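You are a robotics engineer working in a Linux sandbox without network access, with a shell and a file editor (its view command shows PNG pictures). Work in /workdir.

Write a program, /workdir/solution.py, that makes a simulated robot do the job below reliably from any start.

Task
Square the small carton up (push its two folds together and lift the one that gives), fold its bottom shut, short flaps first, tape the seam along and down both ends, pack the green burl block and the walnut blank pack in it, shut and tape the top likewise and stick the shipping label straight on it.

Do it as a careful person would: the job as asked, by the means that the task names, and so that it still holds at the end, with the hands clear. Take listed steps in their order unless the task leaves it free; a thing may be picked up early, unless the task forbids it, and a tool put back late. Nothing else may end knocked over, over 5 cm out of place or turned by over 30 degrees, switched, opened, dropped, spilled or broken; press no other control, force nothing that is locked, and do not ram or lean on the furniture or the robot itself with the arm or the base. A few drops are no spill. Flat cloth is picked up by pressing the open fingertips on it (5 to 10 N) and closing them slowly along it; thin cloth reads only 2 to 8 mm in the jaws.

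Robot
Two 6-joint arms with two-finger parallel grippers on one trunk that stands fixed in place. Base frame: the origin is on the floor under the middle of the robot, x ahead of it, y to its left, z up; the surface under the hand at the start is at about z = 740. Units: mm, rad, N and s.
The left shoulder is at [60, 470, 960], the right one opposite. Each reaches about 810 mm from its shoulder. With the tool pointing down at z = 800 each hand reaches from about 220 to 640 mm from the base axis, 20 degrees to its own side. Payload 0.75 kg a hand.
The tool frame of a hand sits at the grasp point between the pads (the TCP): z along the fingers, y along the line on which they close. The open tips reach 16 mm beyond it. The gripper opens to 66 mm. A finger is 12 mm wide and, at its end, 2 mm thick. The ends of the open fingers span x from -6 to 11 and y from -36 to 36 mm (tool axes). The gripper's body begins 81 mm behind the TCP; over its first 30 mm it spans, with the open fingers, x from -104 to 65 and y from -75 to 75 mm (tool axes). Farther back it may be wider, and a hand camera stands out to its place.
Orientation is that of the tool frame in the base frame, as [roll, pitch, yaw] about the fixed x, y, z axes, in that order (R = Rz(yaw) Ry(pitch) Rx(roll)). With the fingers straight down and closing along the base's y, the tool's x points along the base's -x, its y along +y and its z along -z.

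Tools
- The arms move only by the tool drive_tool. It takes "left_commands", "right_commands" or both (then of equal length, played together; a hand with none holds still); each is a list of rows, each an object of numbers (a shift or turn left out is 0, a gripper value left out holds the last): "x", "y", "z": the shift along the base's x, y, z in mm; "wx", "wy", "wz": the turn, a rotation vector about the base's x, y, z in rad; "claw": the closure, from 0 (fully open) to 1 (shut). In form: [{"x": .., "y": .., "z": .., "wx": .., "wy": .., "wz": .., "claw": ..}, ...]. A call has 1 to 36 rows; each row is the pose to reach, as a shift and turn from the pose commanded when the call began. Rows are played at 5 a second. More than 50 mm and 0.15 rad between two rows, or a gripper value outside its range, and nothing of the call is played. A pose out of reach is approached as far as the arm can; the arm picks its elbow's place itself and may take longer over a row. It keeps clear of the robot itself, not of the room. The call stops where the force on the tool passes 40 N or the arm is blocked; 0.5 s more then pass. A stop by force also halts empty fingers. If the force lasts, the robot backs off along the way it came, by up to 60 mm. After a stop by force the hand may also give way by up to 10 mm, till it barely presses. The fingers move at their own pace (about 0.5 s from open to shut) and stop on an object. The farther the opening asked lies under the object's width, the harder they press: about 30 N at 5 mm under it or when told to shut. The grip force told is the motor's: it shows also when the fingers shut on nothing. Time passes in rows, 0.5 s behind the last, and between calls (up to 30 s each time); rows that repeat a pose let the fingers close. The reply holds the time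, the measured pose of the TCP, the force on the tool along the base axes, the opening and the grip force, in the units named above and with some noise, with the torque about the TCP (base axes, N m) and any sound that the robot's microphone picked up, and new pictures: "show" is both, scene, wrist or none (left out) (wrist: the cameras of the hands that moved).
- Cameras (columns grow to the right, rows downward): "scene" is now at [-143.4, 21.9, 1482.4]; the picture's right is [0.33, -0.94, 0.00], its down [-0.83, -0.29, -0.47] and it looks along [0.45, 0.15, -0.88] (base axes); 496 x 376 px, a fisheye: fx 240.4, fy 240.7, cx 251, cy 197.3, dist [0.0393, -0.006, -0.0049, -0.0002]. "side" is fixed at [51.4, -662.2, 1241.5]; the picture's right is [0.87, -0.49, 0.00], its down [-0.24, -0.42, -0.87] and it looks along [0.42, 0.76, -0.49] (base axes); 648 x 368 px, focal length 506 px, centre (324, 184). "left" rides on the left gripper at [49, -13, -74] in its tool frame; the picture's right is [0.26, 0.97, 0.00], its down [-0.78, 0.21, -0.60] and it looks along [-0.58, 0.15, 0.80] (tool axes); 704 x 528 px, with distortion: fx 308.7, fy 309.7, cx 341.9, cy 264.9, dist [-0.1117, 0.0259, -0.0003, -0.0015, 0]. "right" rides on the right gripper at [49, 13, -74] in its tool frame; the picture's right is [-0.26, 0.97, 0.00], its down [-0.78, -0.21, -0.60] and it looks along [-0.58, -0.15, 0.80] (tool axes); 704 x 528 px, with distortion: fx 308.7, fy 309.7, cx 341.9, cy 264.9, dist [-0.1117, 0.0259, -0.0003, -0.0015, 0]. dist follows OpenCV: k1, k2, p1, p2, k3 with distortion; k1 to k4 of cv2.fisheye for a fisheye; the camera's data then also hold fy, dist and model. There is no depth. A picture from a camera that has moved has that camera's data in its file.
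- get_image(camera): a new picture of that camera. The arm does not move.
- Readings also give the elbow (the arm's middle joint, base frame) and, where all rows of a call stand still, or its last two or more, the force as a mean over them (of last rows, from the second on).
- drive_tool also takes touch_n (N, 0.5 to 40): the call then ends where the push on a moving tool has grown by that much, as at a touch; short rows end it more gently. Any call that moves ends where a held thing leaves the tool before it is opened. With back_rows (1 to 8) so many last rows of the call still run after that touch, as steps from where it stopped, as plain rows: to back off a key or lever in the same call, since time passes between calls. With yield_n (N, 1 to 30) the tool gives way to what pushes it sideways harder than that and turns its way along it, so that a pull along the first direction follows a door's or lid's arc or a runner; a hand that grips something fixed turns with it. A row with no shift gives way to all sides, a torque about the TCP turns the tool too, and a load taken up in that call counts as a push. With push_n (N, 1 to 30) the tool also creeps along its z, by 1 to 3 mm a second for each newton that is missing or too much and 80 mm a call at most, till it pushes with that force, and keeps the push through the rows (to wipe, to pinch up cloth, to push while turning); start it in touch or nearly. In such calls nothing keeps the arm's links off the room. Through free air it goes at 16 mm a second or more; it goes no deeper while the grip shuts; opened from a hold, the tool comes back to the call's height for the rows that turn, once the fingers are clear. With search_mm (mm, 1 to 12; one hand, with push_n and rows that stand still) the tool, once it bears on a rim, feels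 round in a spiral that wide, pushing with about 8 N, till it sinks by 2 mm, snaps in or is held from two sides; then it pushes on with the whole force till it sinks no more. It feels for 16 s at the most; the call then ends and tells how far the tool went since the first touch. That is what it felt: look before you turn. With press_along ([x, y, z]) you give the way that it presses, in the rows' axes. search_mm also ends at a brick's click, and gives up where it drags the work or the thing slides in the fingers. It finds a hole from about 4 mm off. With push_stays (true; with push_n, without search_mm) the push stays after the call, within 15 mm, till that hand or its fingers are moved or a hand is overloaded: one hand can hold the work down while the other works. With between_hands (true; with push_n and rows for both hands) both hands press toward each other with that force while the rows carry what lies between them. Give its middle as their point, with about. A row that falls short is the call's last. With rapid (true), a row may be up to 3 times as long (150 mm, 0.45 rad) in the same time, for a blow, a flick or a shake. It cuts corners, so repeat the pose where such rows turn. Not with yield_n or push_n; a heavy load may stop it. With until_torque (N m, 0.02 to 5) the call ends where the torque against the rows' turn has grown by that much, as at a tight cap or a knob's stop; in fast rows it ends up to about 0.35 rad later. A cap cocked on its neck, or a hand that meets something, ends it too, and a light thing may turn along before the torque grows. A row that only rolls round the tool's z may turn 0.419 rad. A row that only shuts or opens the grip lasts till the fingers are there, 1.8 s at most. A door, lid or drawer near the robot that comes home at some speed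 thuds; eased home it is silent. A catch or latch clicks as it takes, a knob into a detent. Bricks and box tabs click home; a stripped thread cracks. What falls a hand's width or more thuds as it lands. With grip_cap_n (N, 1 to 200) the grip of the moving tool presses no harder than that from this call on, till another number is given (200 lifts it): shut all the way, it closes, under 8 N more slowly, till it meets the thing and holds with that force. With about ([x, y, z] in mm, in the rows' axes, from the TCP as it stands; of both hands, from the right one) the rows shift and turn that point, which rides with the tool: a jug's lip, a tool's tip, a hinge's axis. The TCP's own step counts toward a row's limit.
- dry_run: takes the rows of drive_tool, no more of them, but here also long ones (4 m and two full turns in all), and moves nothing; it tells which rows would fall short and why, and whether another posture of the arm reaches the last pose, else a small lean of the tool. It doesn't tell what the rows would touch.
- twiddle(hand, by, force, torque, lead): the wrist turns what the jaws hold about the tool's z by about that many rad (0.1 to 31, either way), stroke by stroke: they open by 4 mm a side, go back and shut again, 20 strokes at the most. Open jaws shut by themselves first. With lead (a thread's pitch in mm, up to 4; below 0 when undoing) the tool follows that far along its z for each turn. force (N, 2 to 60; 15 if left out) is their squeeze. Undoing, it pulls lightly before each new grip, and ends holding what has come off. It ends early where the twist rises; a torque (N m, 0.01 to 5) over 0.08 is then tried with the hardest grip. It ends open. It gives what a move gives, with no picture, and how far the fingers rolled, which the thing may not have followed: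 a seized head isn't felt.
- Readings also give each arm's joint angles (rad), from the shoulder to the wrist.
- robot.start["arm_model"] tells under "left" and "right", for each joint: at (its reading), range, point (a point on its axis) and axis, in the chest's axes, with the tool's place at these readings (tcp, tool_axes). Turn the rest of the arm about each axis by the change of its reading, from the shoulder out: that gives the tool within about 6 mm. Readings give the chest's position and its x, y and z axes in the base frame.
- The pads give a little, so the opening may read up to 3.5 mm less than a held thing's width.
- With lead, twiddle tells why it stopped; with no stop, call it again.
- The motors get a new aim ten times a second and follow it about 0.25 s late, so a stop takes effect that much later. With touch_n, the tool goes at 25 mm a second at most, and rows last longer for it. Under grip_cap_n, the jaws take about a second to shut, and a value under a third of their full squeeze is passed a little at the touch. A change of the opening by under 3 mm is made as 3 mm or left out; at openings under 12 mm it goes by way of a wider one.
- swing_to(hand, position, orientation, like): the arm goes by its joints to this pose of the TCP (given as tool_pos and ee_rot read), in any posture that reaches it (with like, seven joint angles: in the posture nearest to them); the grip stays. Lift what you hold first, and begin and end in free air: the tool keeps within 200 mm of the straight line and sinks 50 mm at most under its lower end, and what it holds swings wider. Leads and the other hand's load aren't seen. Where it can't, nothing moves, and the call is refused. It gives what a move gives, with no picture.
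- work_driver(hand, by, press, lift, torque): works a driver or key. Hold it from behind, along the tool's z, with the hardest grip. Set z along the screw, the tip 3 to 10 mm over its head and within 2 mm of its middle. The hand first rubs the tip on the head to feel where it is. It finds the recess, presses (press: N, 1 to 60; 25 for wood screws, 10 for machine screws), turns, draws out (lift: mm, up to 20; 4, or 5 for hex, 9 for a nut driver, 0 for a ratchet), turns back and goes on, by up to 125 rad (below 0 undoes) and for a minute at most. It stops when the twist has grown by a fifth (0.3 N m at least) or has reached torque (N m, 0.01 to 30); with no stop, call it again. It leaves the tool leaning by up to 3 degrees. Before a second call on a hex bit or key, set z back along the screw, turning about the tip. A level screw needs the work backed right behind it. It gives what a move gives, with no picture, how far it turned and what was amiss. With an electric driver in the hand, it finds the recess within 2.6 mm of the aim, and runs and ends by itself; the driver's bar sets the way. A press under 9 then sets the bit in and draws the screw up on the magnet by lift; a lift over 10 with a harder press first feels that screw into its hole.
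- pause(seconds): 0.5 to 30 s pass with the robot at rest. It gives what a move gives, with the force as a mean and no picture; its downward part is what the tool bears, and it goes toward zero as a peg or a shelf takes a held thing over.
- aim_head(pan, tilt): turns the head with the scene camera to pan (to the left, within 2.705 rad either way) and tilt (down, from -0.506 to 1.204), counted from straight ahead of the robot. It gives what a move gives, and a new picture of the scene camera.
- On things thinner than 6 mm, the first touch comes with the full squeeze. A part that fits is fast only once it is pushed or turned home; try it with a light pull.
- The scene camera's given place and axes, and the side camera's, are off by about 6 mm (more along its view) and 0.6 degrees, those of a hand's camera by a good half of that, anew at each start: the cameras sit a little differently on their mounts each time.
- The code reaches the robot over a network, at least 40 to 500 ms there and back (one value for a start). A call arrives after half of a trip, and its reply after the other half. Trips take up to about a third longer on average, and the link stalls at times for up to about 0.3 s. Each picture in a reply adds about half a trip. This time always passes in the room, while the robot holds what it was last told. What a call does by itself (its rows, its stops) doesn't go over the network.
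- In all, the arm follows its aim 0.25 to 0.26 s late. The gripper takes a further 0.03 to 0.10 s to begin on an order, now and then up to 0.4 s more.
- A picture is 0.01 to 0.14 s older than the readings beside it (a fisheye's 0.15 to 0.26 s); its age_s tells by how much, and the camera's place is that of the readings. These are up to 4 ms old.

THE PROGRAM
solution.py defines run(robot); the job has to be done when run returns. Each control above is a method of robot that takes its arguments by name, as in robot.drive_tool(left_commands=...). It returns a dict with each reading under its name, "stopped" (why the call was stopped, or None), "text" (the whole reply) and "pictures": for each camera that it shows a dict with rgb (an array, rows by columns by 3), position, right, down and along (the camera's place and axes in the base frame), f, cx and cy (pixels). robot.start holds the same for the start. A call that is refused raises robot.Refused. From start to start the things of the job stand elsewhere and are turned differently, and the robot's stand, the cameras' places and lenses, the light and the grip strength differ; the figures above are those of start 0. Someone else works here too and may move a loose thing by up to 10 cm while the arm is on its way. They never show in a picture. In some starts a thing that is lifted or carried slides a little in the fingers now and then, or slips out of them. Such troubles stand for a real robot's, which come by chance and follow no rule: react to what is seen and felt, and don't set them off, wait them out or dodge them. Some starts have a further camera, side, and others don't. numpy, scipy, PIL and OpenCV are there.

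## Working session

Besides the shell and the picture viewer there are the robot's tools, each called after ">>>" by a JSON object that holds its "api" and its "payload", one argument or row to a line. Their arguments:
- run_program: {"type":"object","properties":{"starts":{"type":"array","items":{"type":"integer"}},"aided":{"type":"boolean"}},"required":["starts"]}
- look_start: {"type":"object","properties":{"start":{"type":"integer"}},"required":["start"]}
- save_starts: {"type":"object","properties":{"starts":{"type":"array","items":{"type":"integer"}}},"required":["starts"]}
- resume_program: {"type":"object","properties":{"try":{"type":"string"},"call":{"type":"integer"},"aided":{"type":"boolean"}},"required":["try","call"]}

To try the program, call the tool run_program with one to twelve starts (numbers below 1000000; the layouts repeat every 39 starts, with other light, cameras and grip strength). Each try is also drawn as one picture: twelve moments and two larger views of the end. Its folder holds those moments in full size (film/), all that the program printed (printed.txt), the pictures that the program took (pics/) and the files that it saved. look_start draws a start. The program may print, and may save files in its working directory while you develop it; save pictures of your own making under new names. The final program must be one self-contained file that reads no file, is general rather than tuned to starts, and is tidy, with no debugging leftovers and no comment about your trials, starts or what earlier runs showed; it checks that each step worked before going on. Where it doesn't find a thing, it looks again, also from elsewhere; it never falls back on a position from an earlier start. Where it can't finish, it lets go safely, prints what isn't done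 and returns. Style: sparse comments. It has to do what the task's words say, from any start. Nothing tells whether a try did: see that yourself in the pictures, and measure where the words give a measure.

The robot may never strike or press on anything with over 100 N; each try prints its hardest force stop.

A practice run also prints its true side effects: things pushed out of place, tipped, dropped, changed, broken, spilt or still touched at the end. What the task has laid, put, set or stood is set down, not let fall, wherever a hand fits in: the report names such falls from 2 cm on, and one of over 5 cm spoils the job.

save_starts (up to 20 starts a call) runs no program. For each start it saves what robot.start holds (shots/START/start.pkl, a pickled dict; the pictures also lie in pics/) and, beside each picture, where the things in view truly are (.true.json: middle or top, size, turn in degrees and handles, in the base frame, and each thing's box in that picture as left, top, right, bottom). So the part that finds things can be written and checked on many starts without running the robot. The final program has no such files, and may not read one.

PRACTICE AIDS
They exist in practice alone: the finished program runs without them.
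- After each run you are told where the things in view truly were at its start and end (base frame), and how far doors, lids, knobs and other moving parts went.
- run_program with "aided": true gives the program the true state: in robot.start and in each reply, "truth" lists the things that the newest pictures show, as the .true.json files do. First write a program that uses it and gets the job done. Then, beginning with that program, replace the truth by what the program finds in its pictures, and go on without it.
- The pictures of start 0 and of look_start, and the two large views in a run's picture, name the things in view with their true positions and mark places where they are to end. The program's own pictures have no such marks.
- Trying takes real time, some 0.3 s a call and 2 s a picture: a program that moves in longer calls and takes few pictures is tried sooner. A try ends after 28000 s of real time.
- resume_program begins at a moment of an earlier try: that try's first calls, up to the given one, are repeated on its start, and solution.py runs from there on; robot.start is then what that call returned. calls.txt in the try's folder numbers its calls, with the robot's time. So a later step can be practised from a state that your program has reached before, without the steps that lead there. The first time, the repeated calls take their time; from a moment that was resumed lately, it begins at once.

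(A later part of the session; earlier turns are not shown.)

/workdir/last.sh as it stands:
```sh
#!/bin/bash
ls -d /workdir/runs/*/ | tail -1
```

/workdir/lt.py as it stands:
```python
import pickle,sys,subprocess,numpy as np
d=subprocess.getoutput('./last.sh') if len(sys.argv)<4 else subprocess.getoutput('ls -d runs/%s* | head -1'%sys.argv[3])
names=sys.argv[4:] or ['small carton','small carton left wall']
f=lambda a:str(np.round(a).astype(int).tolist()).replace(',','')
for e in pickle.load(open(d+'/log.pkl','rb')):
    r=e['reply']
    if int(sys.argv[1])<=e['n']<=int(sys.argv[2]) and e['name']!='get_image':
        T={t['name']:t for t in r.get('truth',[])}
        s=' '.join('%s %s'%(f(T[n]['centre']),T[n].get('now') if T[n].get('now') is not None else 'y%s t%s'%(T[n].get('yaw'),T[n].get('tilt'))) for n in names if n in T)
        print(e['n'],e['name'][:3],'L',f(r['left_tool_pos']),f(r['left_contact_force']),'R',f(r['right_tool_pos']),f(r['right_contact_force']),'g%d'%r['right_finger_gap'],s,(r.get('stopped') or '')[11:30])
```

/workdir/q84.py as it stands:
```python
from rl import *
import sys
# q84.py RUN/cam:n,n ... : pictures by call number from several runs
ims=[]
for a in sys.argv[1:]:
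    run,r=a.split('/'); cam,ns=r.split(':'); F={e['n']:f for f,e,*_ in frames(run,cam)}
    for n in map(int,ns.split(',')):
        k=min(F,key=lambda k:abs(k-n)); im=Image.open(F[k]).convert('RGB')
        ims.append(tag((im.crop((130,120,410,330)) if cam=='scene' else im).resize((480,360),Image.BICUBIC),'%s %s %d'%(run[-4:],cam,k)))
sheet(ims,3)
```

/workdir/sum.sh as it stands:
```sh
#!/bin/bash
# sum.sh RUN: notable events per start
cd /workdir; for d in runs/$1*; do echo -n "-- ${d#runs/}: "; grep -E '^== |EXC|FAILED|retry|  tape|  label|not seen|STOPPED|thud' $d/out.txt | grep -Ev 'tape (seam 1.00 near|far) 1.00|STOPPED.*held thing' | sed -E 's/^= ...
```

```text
truly, at the start (base frame, mm): small carton middle [322.0, -3.0, 742.0], turned -88.0 degrees; green burl block middle [311.0, 202.0, 757.0], turned 121.0 degrees; small carton inside top [277.0, -4.0, 818.0], turned -88.0 degrees; walnut blank pack middle [335.0, 360.0, 751.0], turned 14.0 degrees; shipping label middle [523.0, 292.0, 815.0], turned -86.0 degrees; small carton left wall middle [320.0, 32.0, 748.0], turned to 2.0 degrees (shut 90.0, open 0.0); small carton left top flap middle [405.0, 35.0, 748.0], turned to 0.0 degrees (shut 90.0, open 0.0); small carton front top flap middle [410.0, 0.0, 742.0], turned to 0.0 degrees (shut 90.0, open 0.0); maple pen blank middle [347.0, 465.0, 785.0], turned -90.0 degrees; small carton left bottom flap middle [236.0, 30.0, 748.0], turned to 0.0 degrees (shut 90.0, open 0.0); small carton back wall middle [326.0, -153.0, 751.0], turned to 178.0 degrees (shut 90.0, open 0.0); small carton front bottom flap middle [233.0, -5.0, 742.0], turned to 0.0 degrees (shut 90.0, open 0.0); small carton back top flap middle [415.0, -150.0, 751.0], turned to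 0.0 degrees (shut 90.0, open 0.0); label feeder middle [548.0, 293.0, 777.0], turned -86.0 degrees; small carton back bottom flap middle [237.0, -155.0, 751.0], turned to 0.0 degrees (shut 90.0, open 0.0); maple pen blank middle [347.0, 510.0, 785.0], turned -90.0 degrees
truly, at the end (base frame, mm): small carton middle [325.0, -155.0, 792.0], turned 148.0 degrees; green burl block middle [359.0, -84.0, 760.0], turned 58.0 degrees; small carton inside top [366.0, -90.0, 748.0], turned 148.0 degrees; walnut blank pack middle [357.0, -93.0, 788.0], turned 58.0 degrees; shipping label middle [343.0, -109.0, 845.0], turned -121.0 degrees; maple pen blank middle [347.0, 510.0, 785.0], turned -90.0 degrees; maple pen blank middle [347.0, 465.0, 785.0], turned -90.0 degrees; maple pen blank middle [347.0, 555.0, 785.0], turned -90.0 degrees; wide steel washer middle [281.0, 593.0, 767.0], turned -90.0 degrees; push-in hose tail middle [347.0, 598.0, 769.0], turned -90.0 degrees; wide steel washer middle [281.0, 649.0, 767.0], turned -90.0 degrees; inlet valve middle [342.0, 642.0, 774.0], turned -90.0 degrees; fittings board middle [315.0, 590.0, 755.0], turned -90.0 degrees; black dial gauge middle [347.0, 700.0, 787.0], turned -90.0 degrees; wide steel washer middle [281.0, 705.0, 767.0], turned -90.0 degrees; red tape gun middle [472.0, -367.0, 769.0], turned 18.0 degrees
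truly, parts that move: small carton left wall turns from 90 (shut) to 0 (open) degrees: 2 at the start, 2 to 135 on the way, 89.1 at the end; small carton left top flap turns from 90 (shut) to 0 (open) degrees: 0 at the start, 0 to 146.1 on the way, 91.9 at the end; small carton front top flap turns from 90 (shut) to 0 (open) degrees: 0 at the start, -74 to 90.6 on the way, 90.4 at the end; small carton left bottom flap turns from 90 (shut) to 0 (open) degrees: 0 at the start, 0 to 143.3 on the way, 89.7 at the end; small carton back wall turns from 90 (shut) to 0 (open) degrees: 178 at the start, 45 to 178 on the way, 90.9 at the end; small carton front bottom flap turns from 90 (shut) to 0 (open) degrees: 0 at the start, 0 to 90.5 on the way, 90 at the end; small carton back top flap turns from 90 (shut) to 0 (open) degrees: 0 at the start, -38 to 90.5 on the way, 90.4 at the end; small carton back bottom flap turns from 90 (shut) to 0 (open) degrees: 0 at the start, 0 to 90.5 on the way, 90 at the end

start 1035: the program ran to its end; ended at 957 s after 436 calls; force stops 0; side effects: none; picture: runs/097_start1035/film.png
truly, at the start (base frame, mm): small carton middle [489.0, -68.0, 742.0], turned -92.0 degrees; green burl block middle [350.0, 142.0, 757.0], turned 14.0 degrees; small carton inside top [444.0, -66.0, 818.0], turned -92.0 degrees; walnut blank pack middle [345.0, 288.0, 751.0], turned 140.0 degrees; shipping label middle [514.0, 223.0, 815.0], turned -88.0 degrees; small carton back bottom flap middle [394.0, -214.0, 751.0], turned to 0.0 degrees (shut 90.0, open 0.0); small carton front bottom flap middle [400.0, -64.0, 742.0], turned to 0.0 degrees (shut 90.0, open 0.0); small carton back wall middle [483.0, -218.0,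 751.0], turned to 178.0 degrees (shut 90.0, open 0.0); small carton left bottom flap middle [406.0, -29.0, 748.0], turned to 0.0 degrees (shut 90.0, open 0.0); small carton left wall middle [490.0, -33.0, 748.0], turned to 2.0 degrees (shut 90.0, open 0.0); small carton back top flap middle [572.0, -221.0, 751.0], turned to 0.0 degrees (shut 90.0, open 0.0); small carton front top flap middle [578.0, -72.0, 742.0], turned to 0.0 degrees (shut 90.0, open 0.0); small carton left top flap middle [575.0, -36.0, 748.0], turned to 0.0 degrees (shut 90.0, open 0.0); label feeder middle [540.0, 224.0, 777.0], turned -88.0 degrees; maple pen blank middle [397.0, 415.0, 785.0], turned -90.0 degrees; blue sealing ring middle [331.0, 431.0, 767.0], turned -90.0 degrees
truly, at the end (base frame, mm): small carton middle [328.0, -154.0, 792.0], turned 147.0 degrees; green burl block middle [368.0, -87.0, 760.0], turned 56.0 degrees; small carton inside top [370.0, -90.0, 748.0], turned 147.0 degrees; walnut blank pack middle [369.0, -88.0, 788.0], turned 57.0 degrees; shipping label middle [352.0, -110.0, 845.0], turned -124.0 degrees; blue sealing ring middle [331.0, 431.0, 767.0], turned -90.0 degrees; maple pen blank middle [397.0, 505.0, 785.0], turned -90.0 degrees; maple pen blank middle [397.0, 460.0, 785.0], turned -90.0 degrees; maple pen blank middle [397.0, 415.0, 785.0], turned -90.0 degrees; inlet valve middle [392.0, 592.0, 774.0], turned -90.0 degrees; black dial gauge middle [397.0, 650.0, 787.0], turned -90.0 degrees; fittings board middle [365.0, 540.0, 755.0], turned -90.0 degrees
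truly, parts that move: small carton back bottom flap turns from 90 (shut) to 0 (open) degrees: 0 at the start, -1.5 to 90.7 on the way, 90 at the end; small carton front bottom flap turns from 90 (shut) to 0 (open) degrees: 0 at the start, -1.4 to 90.7 on the way, 90 at the end; small carton back wall turns from 90 (shut) to 0 (open) degrees: 178 at the start, 45 to 178 on the way, 90.2 at the end; small carton left bottom flap turns from 90 (shut) to 0 (open) degrees: 0 at the start, 0 to 143.2 on the way, 89.7 at the end; small carton left wall turns from 90 (shut) to 0 (open) degrees: 2 at the start, 2 to 135 on the way, 89.8 at the end; small carton back top flap turns from 90 (shut) to 0 (open) degrees: 0 at the start, -39.8 to 90.7 on the way, 90.5 at the end; small carton front top flap turns from 90 (shut) to 0 (open) degrees: 0 at the start, -73.6 to 90.7 on the way, 90.6 at the end; small carton left top flap turns from 90 (shut) to 0 (open) degrees: 0 at the start, 0 to 145.7 on the way, 93.7 at the end

start 1039: the program ran to its end; ended at 1118 s after 466 calls; force stops 0; side effects: none; picture: runs/097_start1039/film.png
truly, at the start (base frame, mm): small carton middle [374.0, -125.0, 742.0], turned -85.0 degrees; green burl block middle [377.0, 74.0, 757.0], turned -163.0 degrees; small carton inside top [330.0, -128.0, 818.0], turned -85.0 degrees; walnut blank pack middle [457.0, 201.0, 751.0], turned -88.0 degrees; shipping label middle [584.0, 183.0, 815.0], turned -105.0 degrees; small carton left bottom flap middle [287.0, -96.0, 748.0], turned to 0.0 degrees (shut 90.0, open 0.0); small carton left wall middle [372.0, -90.0, 748.0], turned to 2.0 degrees (shut 90.0, open 0.0); small carton front bottom flap middle [286.0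, -132.0, 742.0], turned to 0.0 degrees (shut 90.0, open 0.0); maple pen blank middle [397.0, 315.0, 785.0], turned -90.0 degrees; small carton left top flap middle [456.0, -83.0, 748.0], turned to 0.0 degrees (shut 90.0, open 0.0); small carton back bottom flap middle [298.0, -281.0, 751.0], turned to 0.0 degrees (shut 90.0, open 0.0); small carton back wall middle [386.0, -274.0, 751.0], turned to 178.0 degrees (shut 90.0, open 0.0); small carton front top flap middle [463.0, -118.0, 742.0], turned to 0.0 degrees (shut 90.0, open 0.0); blue sealing ring middle [331.0, 331.0, 767.0], turned -90.0 degrees; maple pen blank middle [397.0, 360.0, 785.0], turned -90.0 degrees; small carton back top flap middle [475.0, -267.0, 751.0], turned to 0.0 degrees (shut 90.0, open 0.0)
truly, at the end (base frame, mm): small carton middle [330.0, -157.0, 792.0], turned 147.0 degrees; green burl block middle [371.0, -87.0, 760.0], turned -124.0 degrees; walnut blank pack middle [370.0, -91.0, 788.0], turned -124.0 degrees; shipping label middle [354.0, -117.0, 845.0], turned -123.0 degrees; black dial gauge middle [397.0, 550.0, 787.0], turned -90.0 degrees; wide steel washer middle [331.0, 555.0, 767.0], turned -90.0 degrees; inlet valve middle [392.0, 492.0, 774.0], turned -90.0 degrees; maple pen blank middle [397.0, 405.0, 785.0], turned -90.0 degrees; maple pen blank middle [397.0, 360.0, 785.0], turned -90.0 degrees; fittings board middle [365.0, 440.0, 755.0], turned -90.0 degrees; maple pen blank middle [397.0, 315.0, 785.0], turned -90.0 degrees
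truly, parts that move: small carton left bottom flap turns from 90 (shut) to 0 (open) degrees: 0 at the start, 0 to 142.6 on the way, 89.7 at the end; small carton left wall turns from 90 (shut) to 0 (open) degrees: 2 at the start, 2 to 135 on the way, 89.7 at the end; small carton front bottom flap turns from 90 (shut) to 0 (open) degrees: 0 at the start, -1.4 to 90.7 on the way, 90 at the end; small carton left top flap turns from 90 (shut) to 0 (open) degrees: 0 at the start, 0 to 145.7 on the way, 94.5 at the end; small carton back bottom flap turns from 90 (shut) to 0 (open) degrees: 0 at the start, -1.4 to 90.6 on the way, 90 at the end; small carton back wall turns from 90 (shut) to 0 (open) degrees: 178 at the start, 45 to 178 on the way, 90.3 at the end; small carton front top flap turns from 90 (shut) to 0 (open) degrees: 0 at the start, -74.7 to 90.8 on the way, 90.6 at the end; small carton back top flap turns from 90 (shut) to 0 (open) degrees: 0 at the start, -41.5 to 90.7 on the way, 90.6 at the end

start 1040: the program ran to its end; ended at 905 s after 444 calls; force stops 0; side effects: none; picture: runs/097_start1040/film.png
truly, at the start (base frame, mm): small carton middle [369.0, -158.0, 742.0], turned -76.0 degrees; green burl block middle [462.0, 43.0, 757.0], turned -179.0 degrees; small carton inside top [326.0, -169.0, 818.0], turned -76.0 degrees; walnut blank pack middle [380.0, 227.0, 751.0], turned 158.0 degrees; shipping label middle [519.0, 173.0, 815.0], turned -100.0 degrees; small carton back wall middle [406.0, -303.0, 751.0], turned to 178.0 degrees (shut 90.0, open 0.0); small carton back top flap middle [492.0, -281.0, 751.0], turned to 0.0 degrees (shut 90.0, open 0.0); small carton right wall middle [415.0, -337.0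, 744.0], turned to 2.0 degrees (shut 90.0, open 0.0); small carton back bottom flap middle [320.0, -325.0, 751.0], turned to 0.0 degrees (shut 90.0, open 0.0); small carton right top flap middle [497.0, -316.0, 744.0], turned to -0.0 degrees (shut 90.0, open 0.0); maple pen blank middle [347.0, 315.0, 785.0], turned -90.0 degrees; small carton right bottom flap middle [332.0, -358.0, 744.0], turned to -0.0 degrees (shut 90.0, open 0.0); label feeder middle [545.0, 168.0, 777.0], turned -100.0 degrees; small carton left wall middle [360.0, -124.0, 748.0], turned to 2.0 degrees (shut 90.0, open 0.0); small carton front top flap middle [455.0, -136.0, 742.0], turned to 0.0 degrees (shut 90.0, open 0.0); small carton front bottom flap middle [283.0, -180.0, 742.0], turned to 0.0 degrees (shut 90.0, open 0.0)
truly, at the end (base frame, mm): small carton middle [322.0, -149.0, 792.0], turned 148.0 degrees; green burl block middle [360.0, -80.0, 760.0], turned 58.0 degrees; small carton inside top [362.0, -83.0, 748.0], turned 148.0 degrees; walnut blank pack middle [359.0, -83.0, 788.0], turned 59.0 degrees; shipping label middle [338.0, -104.0, 845.0], turned -122.0 degrees; black dial gauge middle [347.0, 550.0, 787.0], turned -90.0 degrees; inlet valve middle [342.0, 492.0, 774.0], turned -90.0 degrees; maple pen blank middle [347.0, 405.0, 785.0], turned -90.0 degrees; maple pen blank middle [347.0, 360.0, 785.0], turned -90.0 degrees; fittings board middle [315.0, 440.0, 755.0], turned -90.0 degrees; maple pen blank middle [347.0, 315.0, 785.0], turned -90.0 degrees; red tape gun middle [449.0, -565.0, 769.0], turned 23.0 degrees; chamber lid middle [512.0, 480.0, 760.0], turned -90.0 degrees
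truly, parts that move: small carton back wall turns from 90 (shut) to 0 (open) degrees: 178 at the start, 45 to 178 on the way, 91 at the end; small carton back top flap turns from 90 (shut) to 0 (open) degrees: 0 at the start, -40.1 to 90.5 on the way, 90.4 at the end; small carton right wall turns from 90 (shut) to 0 (open) degrees: 2 at the start, 2 to 135 on the way, 89 at the end; small carton back bottom flap turns from 90 (shut) to 0 (open) degrees: 0 at the start, -2.3 to 90.4 on the way, 90 at the end; small carton right top flap turns from 90 (shut) to 0 (open) degrees: -0 at the start, -0 to 144.1 on the way, 91.8 at the end; small carton right bottom flap turns from 90 (shut) to 0 (open) degrees: -0 at the start, -0 to 145 on the way, 89.7 at the end; small carton left wall turns from 90 (shut) to 0 (open) degrees: 2 at the start, 2 to 135 on the way, 89 at the end; small carton front top flap turns from 90 (shut) to 0 (open) degrees: 0 at the start, -75.2 to 90.6 on the way, 90.5 at the end

start 1041: the program ran to its end; ended at 828 s after 376 calls; force stops 0; side effects: none; picture: runs/097_start1041/film.png
truly, at the start (base frame, mm): green burl block middle [369.0, 130.0, 757.0], turned -177.0 degrees; small carton inside top [402.0, -74.0, 818.0], turned -116.0 degrees; walnut blank pack middle [388.0, 264.0, 751.0], turned -40.0 degrees; shipping label middle [527.0, 123.0, 815.0], turned -61.0 degrees; small carton back bottom flap middle [296.0, -189.0, 751.0], turned to 0.0 degrees (shut 90.0, open 0.0); small carton front bottom flap middle [362.0, -55.0, 742.0], turned to 0.0 degrees (shut 90.0, open 0.0); small carton left bottom flap middle [381.0, -25.0, 748.0], turned to 0.0 degrees (shut 90.0, open 0.0); small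 carton back wall middle [375.0, -228.0, 751.0], turned to 178.0 degrees (shut 90.0, open 0.0); small carton left wall middle [458.0, -63.0, 748.0], turned to 2.0 degrees (shut 90.0, open 0.0); maple pen blank middle [347.0, 365.0, 785.0], turned -90.0 degrees; small carton back top flap middle [455.0, -268.0, 751.0], turned to 0.0 degrees (shut 90.0, open 0.0); small carton front top flap middle [522.0, -134.0, 742.0], turned to 0.0 degrees (shut 90.0, open 0.0); small carton left top flap middle [534.0, -100.0, 748.0], turned to 0.0 degrees (shut 90.0, open 0.0); label feeder middle [550.0, 136.0, 777.0], turned -61.0 degrees; blue sealing ring middle [281.0, 381.0, 767.0], turned -90.0 degrees; maple pen blank middle [347.0, 410.0, 785.0], turned -90.0 degrees
truly, at the end (base frame, mm): small carton middle [322.0, -155.0, 792.0], turned 144.0 degrees; green burl block middle [364.0, -92.0, 760.0], turned 51.0 degrees; small carton inside top [367.0, -92.0, 748.0], turned 144.0 degrees; walnut blank pack middle [366.0, -93.0, 788.0], turned -126.0 degrees; shipping label middle [346.0, -115.0, 845.0], turned -125.0 degrees; maple pen blank middle [347.0, 455.0, 785.0], turned -90.0 degrees; black dial gauge middle [347.0, 600.0, 787.0], turned -90.0 degrees; maple pen blank middle [347.0, 410.0, 785.0], turned -90.0 degrees; inlet valve middle [342.0, 542.0, 774.0], turned -90.0 degrees; maple pen blank middle [347.0, 365.0, 785.0], turned -90.0 degrees; fittings board middle [315.0, 490.0, 755.0], turned -90.0 degrees; red tape gun middle [445.0, -537.0, 769.0], turned -3.0 degrees; chamber lid middle [512.0, 530.0, 760.0], turned -90.0 degrees
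truly, parts that move: small carton back bottom flap turns from 90 (shut) to 0 (open) degrees: 0 at the start, 0 to 90.6 on the way, 90 at the end; small carton front bottom flap turns from 90 (shut) to 0 (open) degrees: 0 at the start, -0.2 to 90.7 on the way, 90 at the end; small carton left bottom flap turns from 90 (shut) to 0 (open) degrees: 0 at the start, 0 to 143.4 on the way, 89.7 at the end; small carton back wall turns from 90 (shut) to 0 (open) degrees: 178 at the start, 45 to 178 on the way, 89.7 at the end; small carton left wall turns from 90 (shut) to 0 (open) degrees: 2 at the start, 2 to 135 on the way, 90.4 at the end; small carton back top flap turns from 90 (shut) to 0 (open) degrees: 0 at the start, -38.3 to 90.8 on the way, 90.6 at the end; small carton front top flap turns from 90 (shut) to 0 (open) degrees: 0 at the start, -76.6 to 90.8 on the way, 90.6 at the end; small carton left top flap turns from 90 (shut) to 0 (open) degrees: 0 at the start, 0 to 144.9 on the way, 94.2 at the end

start 1042: the program ran to its end; ended at 847 s after 387 calls; force stops 0; side effects: none; picture: runs/097_start1042/film.png
truly, at the start (base frame, mm): small carton middle [445.0, -135.0, 742.0], turned -90.0 degrees; green burl block middle [410.0, 249.0, 757.0], turned -176.0 degrees; small carton inside top [400.0, -135.0, 818.0], turned -90.0 degrees; walnut blank pack middle [385.0, 165.0, 751.0], turned 4.0 degrees; shipping label middle [555.0, 140.0, 815.0], turned -90.0 degrees; small carton left bottom flap middle [360.0, -100.0, 748.0], turned to 0.0 degrees (shut 90.0, open 0.0); small carton front bottom flap middle [356.0, -135.0, 742.0], turned to 0.0 degrees (shut 90.0, open 0.0); small carton left wall middle [445.0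, -100.0, 748.0], turned to 2.0 degrees (shut 90.0, open 0.0); small carton back bottom flap middle [356.0, -285.0, 751.0], turned to 0.0 degrees (shut 90.0, open 0.0); small carton left top flap middle [530.0, -100.0, 748.0], turned to 0.0 degrees (shut 90.0, open 0.0); small carton back wall middle [445.0, -285.0, 751.0], turned to 178.0 degrees (shut 90.0, open 0.0); small carton front top flap middle [534.0, -135.0, 742.0], turned to 0.0 degrees (shut 90.0, open 0.0); maple pen blank middle [397.0, 315.0, 785.0], turned -90.0 degrees; blue sealing ring middle [331.0, 331.0, 767.0], turned -90.0 degrees; maple pen blank middle [397.0, 360.0, 785.0], turned -90.0 degrees; small carton back top flap middle [534.0, -285.0, 751.0], turned to 0.0 degrees (shut 90.0, open 0.0)
truly, at the end (base frame, mm): small carton middle [328.0, -153.0, 792.0], turned 148.0 degrees; green burl block middle [359.0, -98.0, 760.0], turned -121.0 degrees; small carton inside top [368.0, -88.0, 748.0], turned 148.0 degrees; walnut blank pack middle [368.0, -88.0, 788.0], turned 57.0 degrees; shipping label middle [351.0, -113.0, 845.0], turned -121.0 degrees; black dial gauge middle [397.0, 550.0, 787.0], turned -90.0 degrees; inlet valve middle [392.0, 492.0, 774.0], turned -90.0 degrees; maple pen blank middle [397.0, 405.0, 785.0], turned -90.0 degrees; maple pen blank middle [397.0, 360.0, 785.0], turned -90.0 degrees; fittings board middle [365.0, 440.0, 755.0], turned -90.0 degrees; blue sealing ring middle [331.0, 331.0, 767.0], turned -90.0 degrees; maple pen blank middle [397.0, 315.0, 785.0], turned -90.0 degrees; red tape gun middle [475.0, -545.0, 769.0], turned 5.0 degrees
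truly, parts that move: small carton left bottom flap turns from 90 (shut) to 0 (open) degrees: 0 at the start, 0 to 143.4 on the way, 89.7 at the end; small carton front bottom flap turns from 90 (shut) to 0 (open) degrees: 0 at the start, -2.9 to 90.4 on the way, 90 at the end; small carton left wall turns from 90 (shut) to 0 (open) degrees: 2 at the start, 2 to 135 on the way, 91.7 at the end; small carton back bottom flap turns from 90 (shut) to 0 (open) degrees: 0 at the start, -2.6 to 90.3 on the way, 90 at the end; small carton left top flap turns from 90 (shut) to 0 (open) degrees: 0 at the start, 0 to 145 on the way, 90.1 at the end; small carton back wall turns from 90 (shut) to 0 (open) degrees: 178 at the start, 45 to 178 on the way, 88.3 at the end; small carton front top flap turns from 90 (shut) to 0 (open) degrees: 0 at the start, -74.2 to 90.5 on the way, 90.3 at the end; small carton back top flap turns from 90 (shut) to 0 (open) degrees: 0 at the start, -37.9 to 90.4 on the way, 90.3 at the end

start 1043: the program ran to its end; ended at 960 s after 478 calls; force stops 0; side effects: none; picture: runs/097_start1043/film.png
truly, at the start (base frame, mm): small carton middle [403.0, -51.0, 742.0], turned -85.0 degrees; green burl block middle [364.0, 122.0, 757.0], turned -173.0 degrees; small carton inside top [359.0, -54.0, 818.0], turned -85.0 degrees; walnut blank pack middle [393.0, 247.0, 751.0], turned -29.0 degrees; shipping label middle [555.0, 140.0, 815.0], turned -96.0 degrees; small carton left bottom flap middle [316.0, -23.0, 748.0], turned to 0.0 degrees (shut 90.0, open 0.0); small carton front bottom flap middle [315.0, -58.0, 742.0], turned to 0.0 degrees (shut 90.0, open 0.0); small carton left wall middle [401.0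, -16.0, 748.0], turned to 2.0 degrees (shut 90.0, open 0.0); small carton back bottom flap middle [327.0, -207.0, 751.0], turned to 0.0 degrees (shut 90.0, open 0.0); small carton back wall middle [416.0, -200.0, 751.0], turned to 178.0 degrees (shut 90.0, open 0.0); small carton left top flap middle [485.0, -9.0, 748.0], turned to 0.0 degrees (shut 90.0, open 0.0); small carton front top flap middle [492.0, -44.0, 742.0], turned to 0.0 degrees (shut 90.0, open 0.0); small carton back top flap middle [504.0, -193.0, 751.0], turned to 0.0 degrees (shut 90.0, open 0.0); maple pen blank middle [397.0, 365.0, 785.0], turned -90.0 degrees; blue sealing ring middle [331.0, 381.0, 767.0], turned -90.0 degrees; maple pen blank middle [397.0, 410.0, 785.0], turned -90.0 degrees
truly, at the end (base frame, mm): small carton middle [316.0, -154.0, 792.0], turned 148.0 degrees; green burl block middle [353.0, -94.0, 760.0], turned -123.0 degrees; walnut blank pack middle [353.0, -96.0, 788.0], turned -122.0 degrees; shipping label middle [338.0, -114.0, 845.0], turned -122.0 degrees; wide steel washer middle [331.0, 493.0, 767.0], turned -90.0 degrees; blue sealing ring middle [331.0, 437.0, 767.0], turned -90.0 degrees; wide steel washer middle [331.0, 549.0, 767.0], turned -90.0 degrees; maple pen blank middle [397.0, 455.0, 785.0], turned -90.0 degrees; black dial gauge middle [397.0, 600.0, 787.0], turned -90.0 degrees; maple pen blank middle [397.0, 410.0, 785.0], turned -90.0 degrees; blue sealing ring middle [331.0, 381.0, 767.0], turned -90.0 degrees; inlet valve middle [392.0, 542.0, 774.0], turned -90.0 degrees; push-in hose tail middle [397.0, 498.0, 769.0], turned -90.0 degrees; maple pen blank middle [397.0, 365.0, 785.0], turned -90.0 degrees; fittings board middle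 [365.0, 490.0, 755.0], turned -90.0 degrees; red tape gun middle [458.0, -514.0, 769.0], turned 23.0 degrees
truly, parts that move: small carton left bottom flap turns from 90 (shut) to 0 (open) degrees: 0 at the start, 0 to 144.2 on the way, 89.7 at the end; small carton front bottom flap turns from 90 (shut) to 0 (open) degrees: 0 at the start, -0.7 to 90.4 on the way, 90 at the end; small carton left wall turns from 90 (shut) to 0 (open) degrees: 2 at the start, 2 to 135 on the way, 91.2 at the end; small carton back bottom flap turns from 90 (shut) to 0 (open) degrees: 0 at the start, 0 to 90.4 on the way, 90 at the end; small carton back wall turns from 90 (shut) to 0 (open) degrees: 178 at the start, 45 to 178 on the way, 88.8 at the end; small carton left top flap turns from 90 (shut) to 0 (open) degrees: 0 at the start, 0 to 145.9 on the way, 90.8 at the end; small carton front top flap turns from 90 (shut) to 0 (open) degrees: 0 at the start, -72.4 to 90.6 on the way, 90.4 at the end; small carton back top flap turns from 90 (shut) to 0 (open) degrees: 0 at the start, -41.5 to 90.5 on the way, 90.3 at the end

start 1019: the program ran to its end; ended at 888 s after 401 calls; force stops 0; side effects: none; picture: runs/097_start1019/film.png
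truly, at the start (base frame, mm): small carton middle [495.0, -35.0, 742.0], turned -90.0 degrees; green burl block middle [532.0, 128.0, 757.0], turned -17.0 degrees; small carton inside top [450.0, -35.0, 818.0], turned -90.0 degrees; walnut blank pack middle [500.0, 262.0, 751.0], turned 75.0 degrees; shipping label middle [605.0, 240.0, 815.0], turned -90.0 degrees; maple pen blank middle [447.0, 415.0, 785.0], turned -90.0 degrees; small carton left bottom flap middle [410.0, 0.0, 748.0], turned to 0.0 degrees (shut 90.0, open 0.0); blue sealing ring middle [381.0, 431.0, 767.0], turned -90.0 degrees; small carton front bottom flap middle [406.0, -35.0, 742.0], turned to 0.0 degrees (shut 90.0, open 0.0); small carton left wall middle [495.0, 0.0, 748.0], turned to 2.0 degrees (shut 90.0, open 0.0); label feeder middle [631.0, 240.0, 777.0], turned -90.0 degrees; maple pen blank middle [447.0, 460.0, 785.0], turned -90.0 degrees; small carton back bottom flap middle [406.0, -185.0, 751.0], turned to 0.0 degrees (shut 90.0, open 0.0); blue sealing ring middle [381.0, 487.0, 767.0], turned -90.0 degrees; small carton left top flap middle [580.0, 0.0, 748.0], turned to 0.0 degrees (shut 90.0, open 0.0); maple pen blank middle [447.0, 505.0, 785.0], turned -90.0 degrees
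truly, at the end (base frame, mm): small carton middle [373.0, -156.0, 792.0], turned 149.0 degrees; green burl block middle [413.0, -81.0, 760.0], turned -122.0 degrees; small carton inside top [413.0, -90.0, 748.0], turned 149.0 degrees; walnut blank pack middle [412.0, -88.0, 788.0], turned 58.0 degrees; shipping label middle [394.0, -113.0, 845.0], turned -121.0 degrees; blue sealing ring middle [381.0, 487.0, 767.0], turned -90.0 degrees; wide steel washer middle [381.0, 543.0, 767.0], turned -90.0 degrees; blue sealing ring middle [381.0, 431.0, 767.0], turned -90.0 degrees; maple pen blank middle [447.0, 505.0, 785.0], turned -90.0 degrees; maple pen blank middle [447.0, 460.0, 785.0], turned -90.0 degrees; wide steel washer middle [381.0, 599.0, 767.0], turned -90.0 degrees; maple pen blank middle [447.0, 415.0, 785.0], turned -90.0 degrees; fittings board middle [415.0, 540.0, 755.0], turned -90.0 degrees; push-in hose tail middle [447.0, 548.0, 769.0], turned -90.0 degrees; inlet valve middle [442.0, 592.0, 774.0], turned -90.0 degrees; black dial gauge middle [447.0, 650.0, 787.0], turned -90.0 degrees
truly, parts that move: small carton left bottom flap turns from 90 (shut) to 0 (open) degrees: 0 at the start, 0 to 143.3 on the way, 89.7 at the end; small carton front bottom flap turns from 90 (shut) to 0 (open) degrees: 0 at the start, -1.4 to 90.8 on the way, 90 at the end; small carton left wall turns from 90 (shut) to 0 (open) degrees: 2 at the start, 2 to 135 on the way, 89.8 at the end; small carton back bottom flap turns from 90 (shut) to 0 (open) degrees: 0 at the start, -1.4 to 90.8 on the way, 90 at the end; small carton left top flap turns from 90 (shut) to 0 (open) degrees: 0 at the start, 0 to 145.9 on the way, 94.5 at the end; small carton front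 top flap turns from 90 (shut) to 0 (open) degrees: 0 at the start, -74 to 90.8 on the way, 90.6 at the end; small carton back wall turns from 90 (shut) to 0 (open) degrees: 178 at the start, 45 to 178 on the way, 90.2 at the end; small carton back top flap turns from 90 (shut) to 0 (open) degrees: 0 at the start, -38.2 to 90.8 on the way, 90.6 at the end

start 1022: the program ran to its end; ended at 906 s after 420 calls; force stops 0; side effects: none; picture: runs/097_start1022/film.png
truly, at the start (base frame, mm): small carton middle [445.0, -85.0, 742.0], turned -90.0 degrees; green burl block middle [348.0, 107.0, 757.0], turned 173.0 degrees; small carton inside top [400.0, -85.0, 818.0], turned -90.0 degrees; walnut blank pack middle [347.0, 234.0, 751.0], turned -1.0 degrees; shipping label middle [555.0, 190.0, 815.0], turned -90.0 degrees; small carton left bottom flap middle [360.0, -50.0, 748.0], turned to 0.0 degrees (shut 90.0, open 0.0); small carton front bottom flap middle [356.0, -85.0, 742.0], turned to 0.0 degrees (shut 90.0, open 0.0); small carton left wall middle [445.0, -50.0, 748.0], turned to 2.0 degrees (shut 90.0, open 0.0); small carton back bottom flap middle [356.0, -235.0, 751.0], turned to 0.0 degrees (shut 90.0, open 0.0); maple pen blank middle [397.0, 365.0, 785.0], turned -90.0 degrees; small carton back wall middle [445.0, -235.0, 751.0], turned to 178.0 degrees (shut 90.0, open 0.0); blue sealing ring middle [331.0, 381.0, 767.0], turned -90.0 degrees; small carton left top flap middle [530.0, -50.0, 748.0], turned to 0.0 degrees (shut 90.0, open 0.0); maple pen blank middle [397.0, 410.0, 785.0], turned -90.0 degrees; small carton front top flap middle [534.0, -85.0, 742.0], turned to 0.0 degrees (shut 90.0, open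 0.0); label feeder middle [581.0, 190.0, 777.0], turned -90.0 degrees
truly, at the end (base frame, mm): small carton middle [320.0, -154.0, 792.0], turned 145.0 degrees; green burl block middle [363.0, -90.0, 760.0], turned -124.0 degrees; walnut blank pack middle [363.0, -96.0, 788.0], turned 56.0 degrees; shipping label middle [344.0, -114.0, 845.0], turned -123.0 degrees; wide steel washer middle [331.0, 493.0, 767.0], turned -90.0 degrees; wide steel washer middle [331.0, 549.0, 767.0], turned -90.0 degrees; maple pen blank middle [397.0, 455.0, 785.0], turned -90.0 degrees; black dial gauge middle [397.0, 600.0, 787.0], turned -90.0 degrees; maple pen blank middle [397.0, 410.0, 785.0], turned -90.0 degrees; inlet valve middle [392.0, 542.0, 774.0], turned -90.0 degrees; maple pen blank middle [397.0, 365.0, 785.0], turned -90.0 degrees; fittings board middle [365.0, 490.0, 755.0], turned -90.0 degrees; red tape gun middle [476.0, -498.0, 769.0], turned 5.0 degrees
truly, parts that move: small carton left bottom flap turns from 90 (shut) to 0 (open) degrees: 0 at the start, 0 to 144.2 on the way, 89.7 at the end; small carton front bottom flap turns from 90 (shut) to 0 (open) degrees: 0 at the start, -1 to 90.4 on the way, 90 at the end; small carton left wall turns from 90 (shut) to 0 (open) degrees: 2 at the start, 2 to 135 on the way, 91.9 at the end; small carton back bottom flap turns from 90 (shut) to 0 (open) degrees: 0 at the start, -0.2 to 90.3 on the way, 90 at the end; small carton back wall turns from 90 (shut) to 0 (open) degrees: 178 at the start, 45 to 178 on the way, 88.1 at the end; small carton left top flap turns from 90 (shut) to 0 (open) degrees: 0 at the start, 0 to 144.8 on the way, 90 at the end; small carton front top flap turns from 90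 (shut) to 0 (open) degrees: 0 at the start, -74.1 to 90.4 on the way, 90.3 at the end; small carton back top flap turns from 90 (shut) to 0 (open) degrees: 0 at the start, -42.2 to 90.4 on the way, 90.2 at the end
```

```bash
cd /workdir; ./sum.sh 097; grep -h "gave up" runs/097*/out.txt | head -20; awk '/^== 7/{p=1} p' runs/097_start1032/out.txt | grep -v slack | cut -c1-150 | head -70
```

```text
-- 097_start1019: #7;retry: the left hand lost what it held;#10;label [-5 2] 0.1;== END t=887 ?;
-- 097_start1022: #1;retry: the left hand lost what it held;#10;label [-5 0] 2.0;== END t=906 ?;
-- 097_start1031: #7;retry: the block isn't in the hand;#10;label [-5 -3] -1.8;== END t=886 ?;
-- 097_start1032: #5;[198] STOPPED (right hand): the force on the tool passed its limit ;FAILED: (right hand): the force on the tool passed its limit at 41 N (;#7;[269] STOPPED (left hand): the force on the tool passed its limit ;FAILED: (left hand): the force on the tool passed its limit at 43 N (t;[281] heard: thud, thud;#8;[311] STOPPED (right hand): the force on the tool passed its limit ;FAILED: (right hand): the force on the tool passed its limit at 40 N (;[329] STOPPED (left hand): the force on the tool passed its limit a;FAILED: (left hand): the force on the tool passed its limit at 46 N (t;#9;[407] STOPPED (right hand): the arm was blocked; the commanded pos;FAILED: (right hand): the arm was blocked; the commanded pose is now t;[410] STOPPED (right hand): the arm was blocked; the commanded pose;[414] STOPPED (right hand): the arm was blocked; the commanded pose;[415] heard: thud;[420] heard: thud;the tape gun not seen at once;retry: the tape gun isn't in the hand;retry: the tape gun isn't in the hand;the tape gun not seen at once;the tape gun not seen at once;the carton not seen at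 once;FAILED: the carton can't be seen;the carton not seen at once;FAILED: the carton can't be seen;the carton not seen at once;FAILED: the carton can't be seen;FAILED: the flap isn't in the hand;EXC Failed("the flap isn't in the hand") [('tape', 2198), ('shut', 217;
-- 097_start1033: #10;label [-4 2] 0.1;== END t=957 ?;
-- 097_start1034: #10;label [-7 3] 1.4;== END t=854 ?;
-- 097_start1035: #2;[68] STOPPED (right hand): the arm was blocked (hand on something;FAILED: (right hand): the arm was blocked (hand on something outside);;[98] STOPPED (right hand): the arm was blocked (hand on something;FAILED: (right hand): the arm was blocked (hand on something outside);;#10;label [-3 4] -0.6;== END t=957 ?;
-- 097_start1039: #5;[164] heard: thud;FAILED: the right hand lost what it held;#10;label [0 2] 0.1;== END t=1118 ?;
-- 097_start1040: #10;label [-9 2] 0.1;== END t=905 ?;
-- 097_start1041: #10;label [-3 0] 1.7;== END t=827 ?;
-- 097_start1042: #10;label [-4 0] -0.0;== END t=847 ?;
-- 097_start1043: #5;tape far 0.00;FAILED: the tape doesn't cover the seam and both ends;tape far 0.00;#10;label [-4 0] 0.1;== END t=960 ?;
  gave up? right [-7 17] [0 7] 25
  gave up? left [18 -145] [-1 -1] 155
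  gave up? right [-7 17] [0 7] 26
== 7 pack the blocks: call 227 t=451
[231 t464] see ottom [377 -161 0 88 0 -37 -1 -47 1] 0.75 true ?
[235 t476] flap | L e[0 3 3] F[1 0 2] g44 | R e[0 1 -2] F[0 0 0] g3 
[237 t478] green [377 194 740] y52 true -; walnu [372 307 740] y-1 true -;
[238 t478] green [377 194 740] y52 true -; walnu [372 307 740] y-1 true -;
   block shows [100 100]
[243 t492] lifted L [340 170 868] g34 - -
[245 t494] see ottom [357 -72 3 88 0 -34 -2 -56 0] 0.74 true ?
[248 t504] down | L e[-1 0 -1] F[-3 5 1] g34 | R e[2 -1 -2] F[2 -1 4] g3 
[250 t509] packed L [353 18 952] g62 - -
[253 t516] walnu [372 307 740] y-1 true -;
[254 t516] walnu [373 306 740] y-1 true -;
   block shows [25 0]
[260 t538] walnu [372 307 740] y-1 true -;
[265 t555] lifted L [324 309 870] g44 - -
[267 t558] see ottom [361 -69 2 87 0 -35 0 -35 -1] 0.68 true ?
  [269] STOPPED stopped in row 18 (left hand): the force on the tool passed its limit 
  FAILED: stopped in row 18 (left hand): the force on the tool passed its limit at 43 N (the readings are from after the stop); the commanded pose is 
[277 t582] see ottom [362 -71 2 87 0 -23 -2 -3 0] 0.80 true ?
  [281] heard: thud, thud
[284 t601] see ottom [365 -66 1 89 0 -37 0 -30 -1] 0.79 true ?
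[288 t612] flap | L e[-2 0 3] F[1 0 2] g44 | R e[-1 1 -2] F[0 -1 1] g3 
[290 t614] see ottom [361 -70 3 88 0 -35 -1 -30 -1] 0.80 true ?
[293 t624] down | L e[-2 -2 -1] F[0 0 1] g44 | R e[1 1 -2] F[0 -2 2] g3 
[295 t629] packed L [357 19 951] g62 - -
[298 t636] see ottom [363 -84 -33 88 0 -35 -2 -29 0] 0.75 true ?
[301 t639] see ottom [362 -84 -33 88 0 -35 -3 -29 0] 0.79 true ?
== 8 fold the top shut: call 301 t=639
[305 t663] short140 | L e[6 -6 8] F[11 -12 12] g34 | R e[-3 7 7] F[-12 2 16] g33 ?
[308 t671] see ottom [361 -83 -30 89 0 -35 88 -29 88] 0.80 true ?
  [311] STOPPED stopped in row 3 (right hand): the force on the tool passed its limit 
  FAILED: stopped in row 3 (right hand): the force on the tool passed its limit at 40 N (the readings are from after the stop); the commanded pose is 
[319 t691] see ottom [366 -78 -32 88 0 21 87 39 88] 0.78 true ?
[324 t704] long90 | L e[6 2 0] F[-1 -1 11] g28 | R e[0 -1 -1] F[0 0 11] g29 ?
[325 t704] see ottom [376 -64 -24 95 0 92 90 90 90] 0.71 true ?
  [329] STOPPED stopped in row 4 (left hand): the force on the tool passed its limit a
  FAILED: stopped in row 4 (left hand): the force on the tool passed its limit at 46 N (the readings are from after the stop); the commanded pose is n
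[338 t727] see ottom [382 -66 -15 88 0 48 89 40 90] 0.69 true ?
[347 t744] see ottom [381 -75 -14 88 0 25 88 40 89] 0.74 true ?
[353 t757] long90 | L e[2 -1 0] F[0 0 13] g29 | R e[2 -2 0] F[-5 -5 15] g29 ?
[354 t757] see ottom [305 -50 1 95 0 90 90 90 90] 0.63 true ?
  [363] left hand out of reach, approached as far as the arm can: row 1 (row 1: the arm would meet the robot's body; short by 8.0 mm and 0.0 rad)
== 9 tape the top: call 365 t=777
   gun [321 146 17 64 186] 88 0.81 [470 -588] -124
[367 t777] see ottom [324 12 -15 88 0 90 90 89 90] 0.69 true ?
   gun [317 146 18 62 187] 87 0.81 [470 -588] -124
   gun shows 4947 4649
[375 t798] hover: ? g22 e[-3 0 0] F[-4 -4 -5] M[-12 6 8]
   close [-2.  -4.2 -8.4 -0.4  0.3  0.4] 0.40
   sight [107 -10 35]
     load 0.0 at 0.0
     load 1.4 at 5.0
     load 1.9 at 10.0
     load 2.8 at 4.6
     load 3.5 at 10.6
     load 3.7 at 15.6
     load 5.1 at 19.8
[383 t806] pressed: ? g22 e[16 -6 41] F[10 0 14] M[4 -26 -11]
   close [-2.3 -0.1 -8.3 -1.5  0.4  0.5] 0.55
   sight None
[386 t810] edge: ? g22 e[-9 10 -6] F[0 0 -5] M[8 3 9]
   close [-0.9  1.7 -0.8 -0.1 -0.3  0. ] 0.52
   sight [112 2 41]
[394 t816] on top: ? g22 e[-3 5 -1] F[-1 0 10] M[-12 53 8]
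   close [-2.6  0.4  1.   0.3 -0.2  0.3] 0.49
   sight None
[401 t823] half: ? g23 e[15 -9 2] F[3 -2 6] M[-25 -84 26]
  [402] left hand out of reach, approached as far as the arm can: row 1 (row 1: the arm would meet the robot's body; short by 5.0 mm and 0.017 rad)
  [407] STOPPED stopped in row 10 (right hand): the arm was blocked; the commanded pos
  FAILED: stopped in row 10 (right hand): the arm was blocked; the commanded pose is now the measured one
```

```bash
cd /workdir && python3 q84.py 097_start1032/scene:253,260,267,277 097_start1032/left:256 097_start1032/right:279; python3 lt.py 254 270 097_start1032 | cut -c1-140; awk '/^== 5/{p=1} /^== 6/{p=0} p' runs/097_start1032/out.txt | grep -v "slack\|load" | cut -c1-150 | tail -12;  python3 lt.py 194 200 097_start1032 | cut -c1-140
```

```text
255 dri L [365 410 1026] [-2 1 -1] R [390 -289 895] [0 -1 3] g2  
256 dri L [404 300 872] [-3 1 0] R [390 -289 895] [0 -1 1] g2  
258 dri L [365 411 1026] [2 0 1] R [390 -289 895] [0 -2 3] g2  
259 dri L [245 484 1114] [2 1 2] R [390 -289 895] [0 -1 2] g2  
261 dri L [364 410 1027] [-2 1 -1] R [390 -289 895] [1 0 1] g2  
262 dri L [404 300 872] [-2 2 1] R [390 -289 895] [0 -1 1] g2  
263 dri L [349 302 761] [0 0 1] R [390 -289 895] [0 -2 2] g2  
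264 dri L [348 302 760] [0 0 2] R [390 -289 895] [0 0 2] g2  
265 dri L [326 303 869] [2 -1 -3] R [390 -289 895] [0 -2 3] g2  
266 dri L [326 303 870] [2 -1 -3] R [376 -178 896] [0 -1 1] g2  
268 dri L [359 18 963] [0 0 0] R [376 -178 896] [-1 -1 1] g2  
269 dri L [368 -121 892] [-1 3 5] R [376 -182 895] [-2 0 1] g2  row 18 (left hand):
270 dri L [372 -118 892] [0 3 0] R [380 -188 893] [1 -2 0] g39  
   sight [10 -1 11]
[177 t335] half: ? g22 e[1 2 0] F[2 -1 7] M[6 63 1]
[184 t349] near end: ? g22 e[0 2 0] F[1 1 4] M[5 64 6]
[190 t363] seated: ? g22 e[0 1 -5] F[-7 5 -5] M[39 85 -8]
[191 t366] near wall: ? g22 e[1 -1 0] F[-6 4 -2] M[37 88 -5]
  [192] heard: snap
  [198] STOPPED stopped in row 7 (right hand): the force on the tool passed its limit 
  FAILED: stopped in row 7 (right hand): the force on the tool passed its limit at 41 N (the readings are from after the stop); the commanded pose is 
   gun [317 138 14 64 186] 87 0.81 [470 -588] -124
[213 t409] see flaps [354 -117 -24 91 0 81 90 82 90] 0.71 true ?
  tape seam 1.00 near 1.00
  tape far 1.00
194 dri L [380 -59 941] [-1 1 19] R [201 -196 1164] [-1 1 -2] g21  
195 dri L [425 42 1042] [1 0 -2] R [201 -196 1164] [1 2 -3] g21  
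196 dri L [424 41 1042] [0 -2 0] R [457 -586 1066] [-2 1 -4] g21  
197 dri L [424 42 1042] [-1 0 -1] R [472 -567 967] [-3 1 3] g21  
198 dri L [424 42 1042] [-2 1 0] R [496 -546 943] [3 -1 -4] g21  row 7 (right hand):
199 dri L [424 42 1042] [-1 0 0] R [496 -548 943] [0 0 -5] g21  
200 dri L [424 42 1042] [-1 1 0] R [486 -554 1079] [0 0 -6] g21  
```

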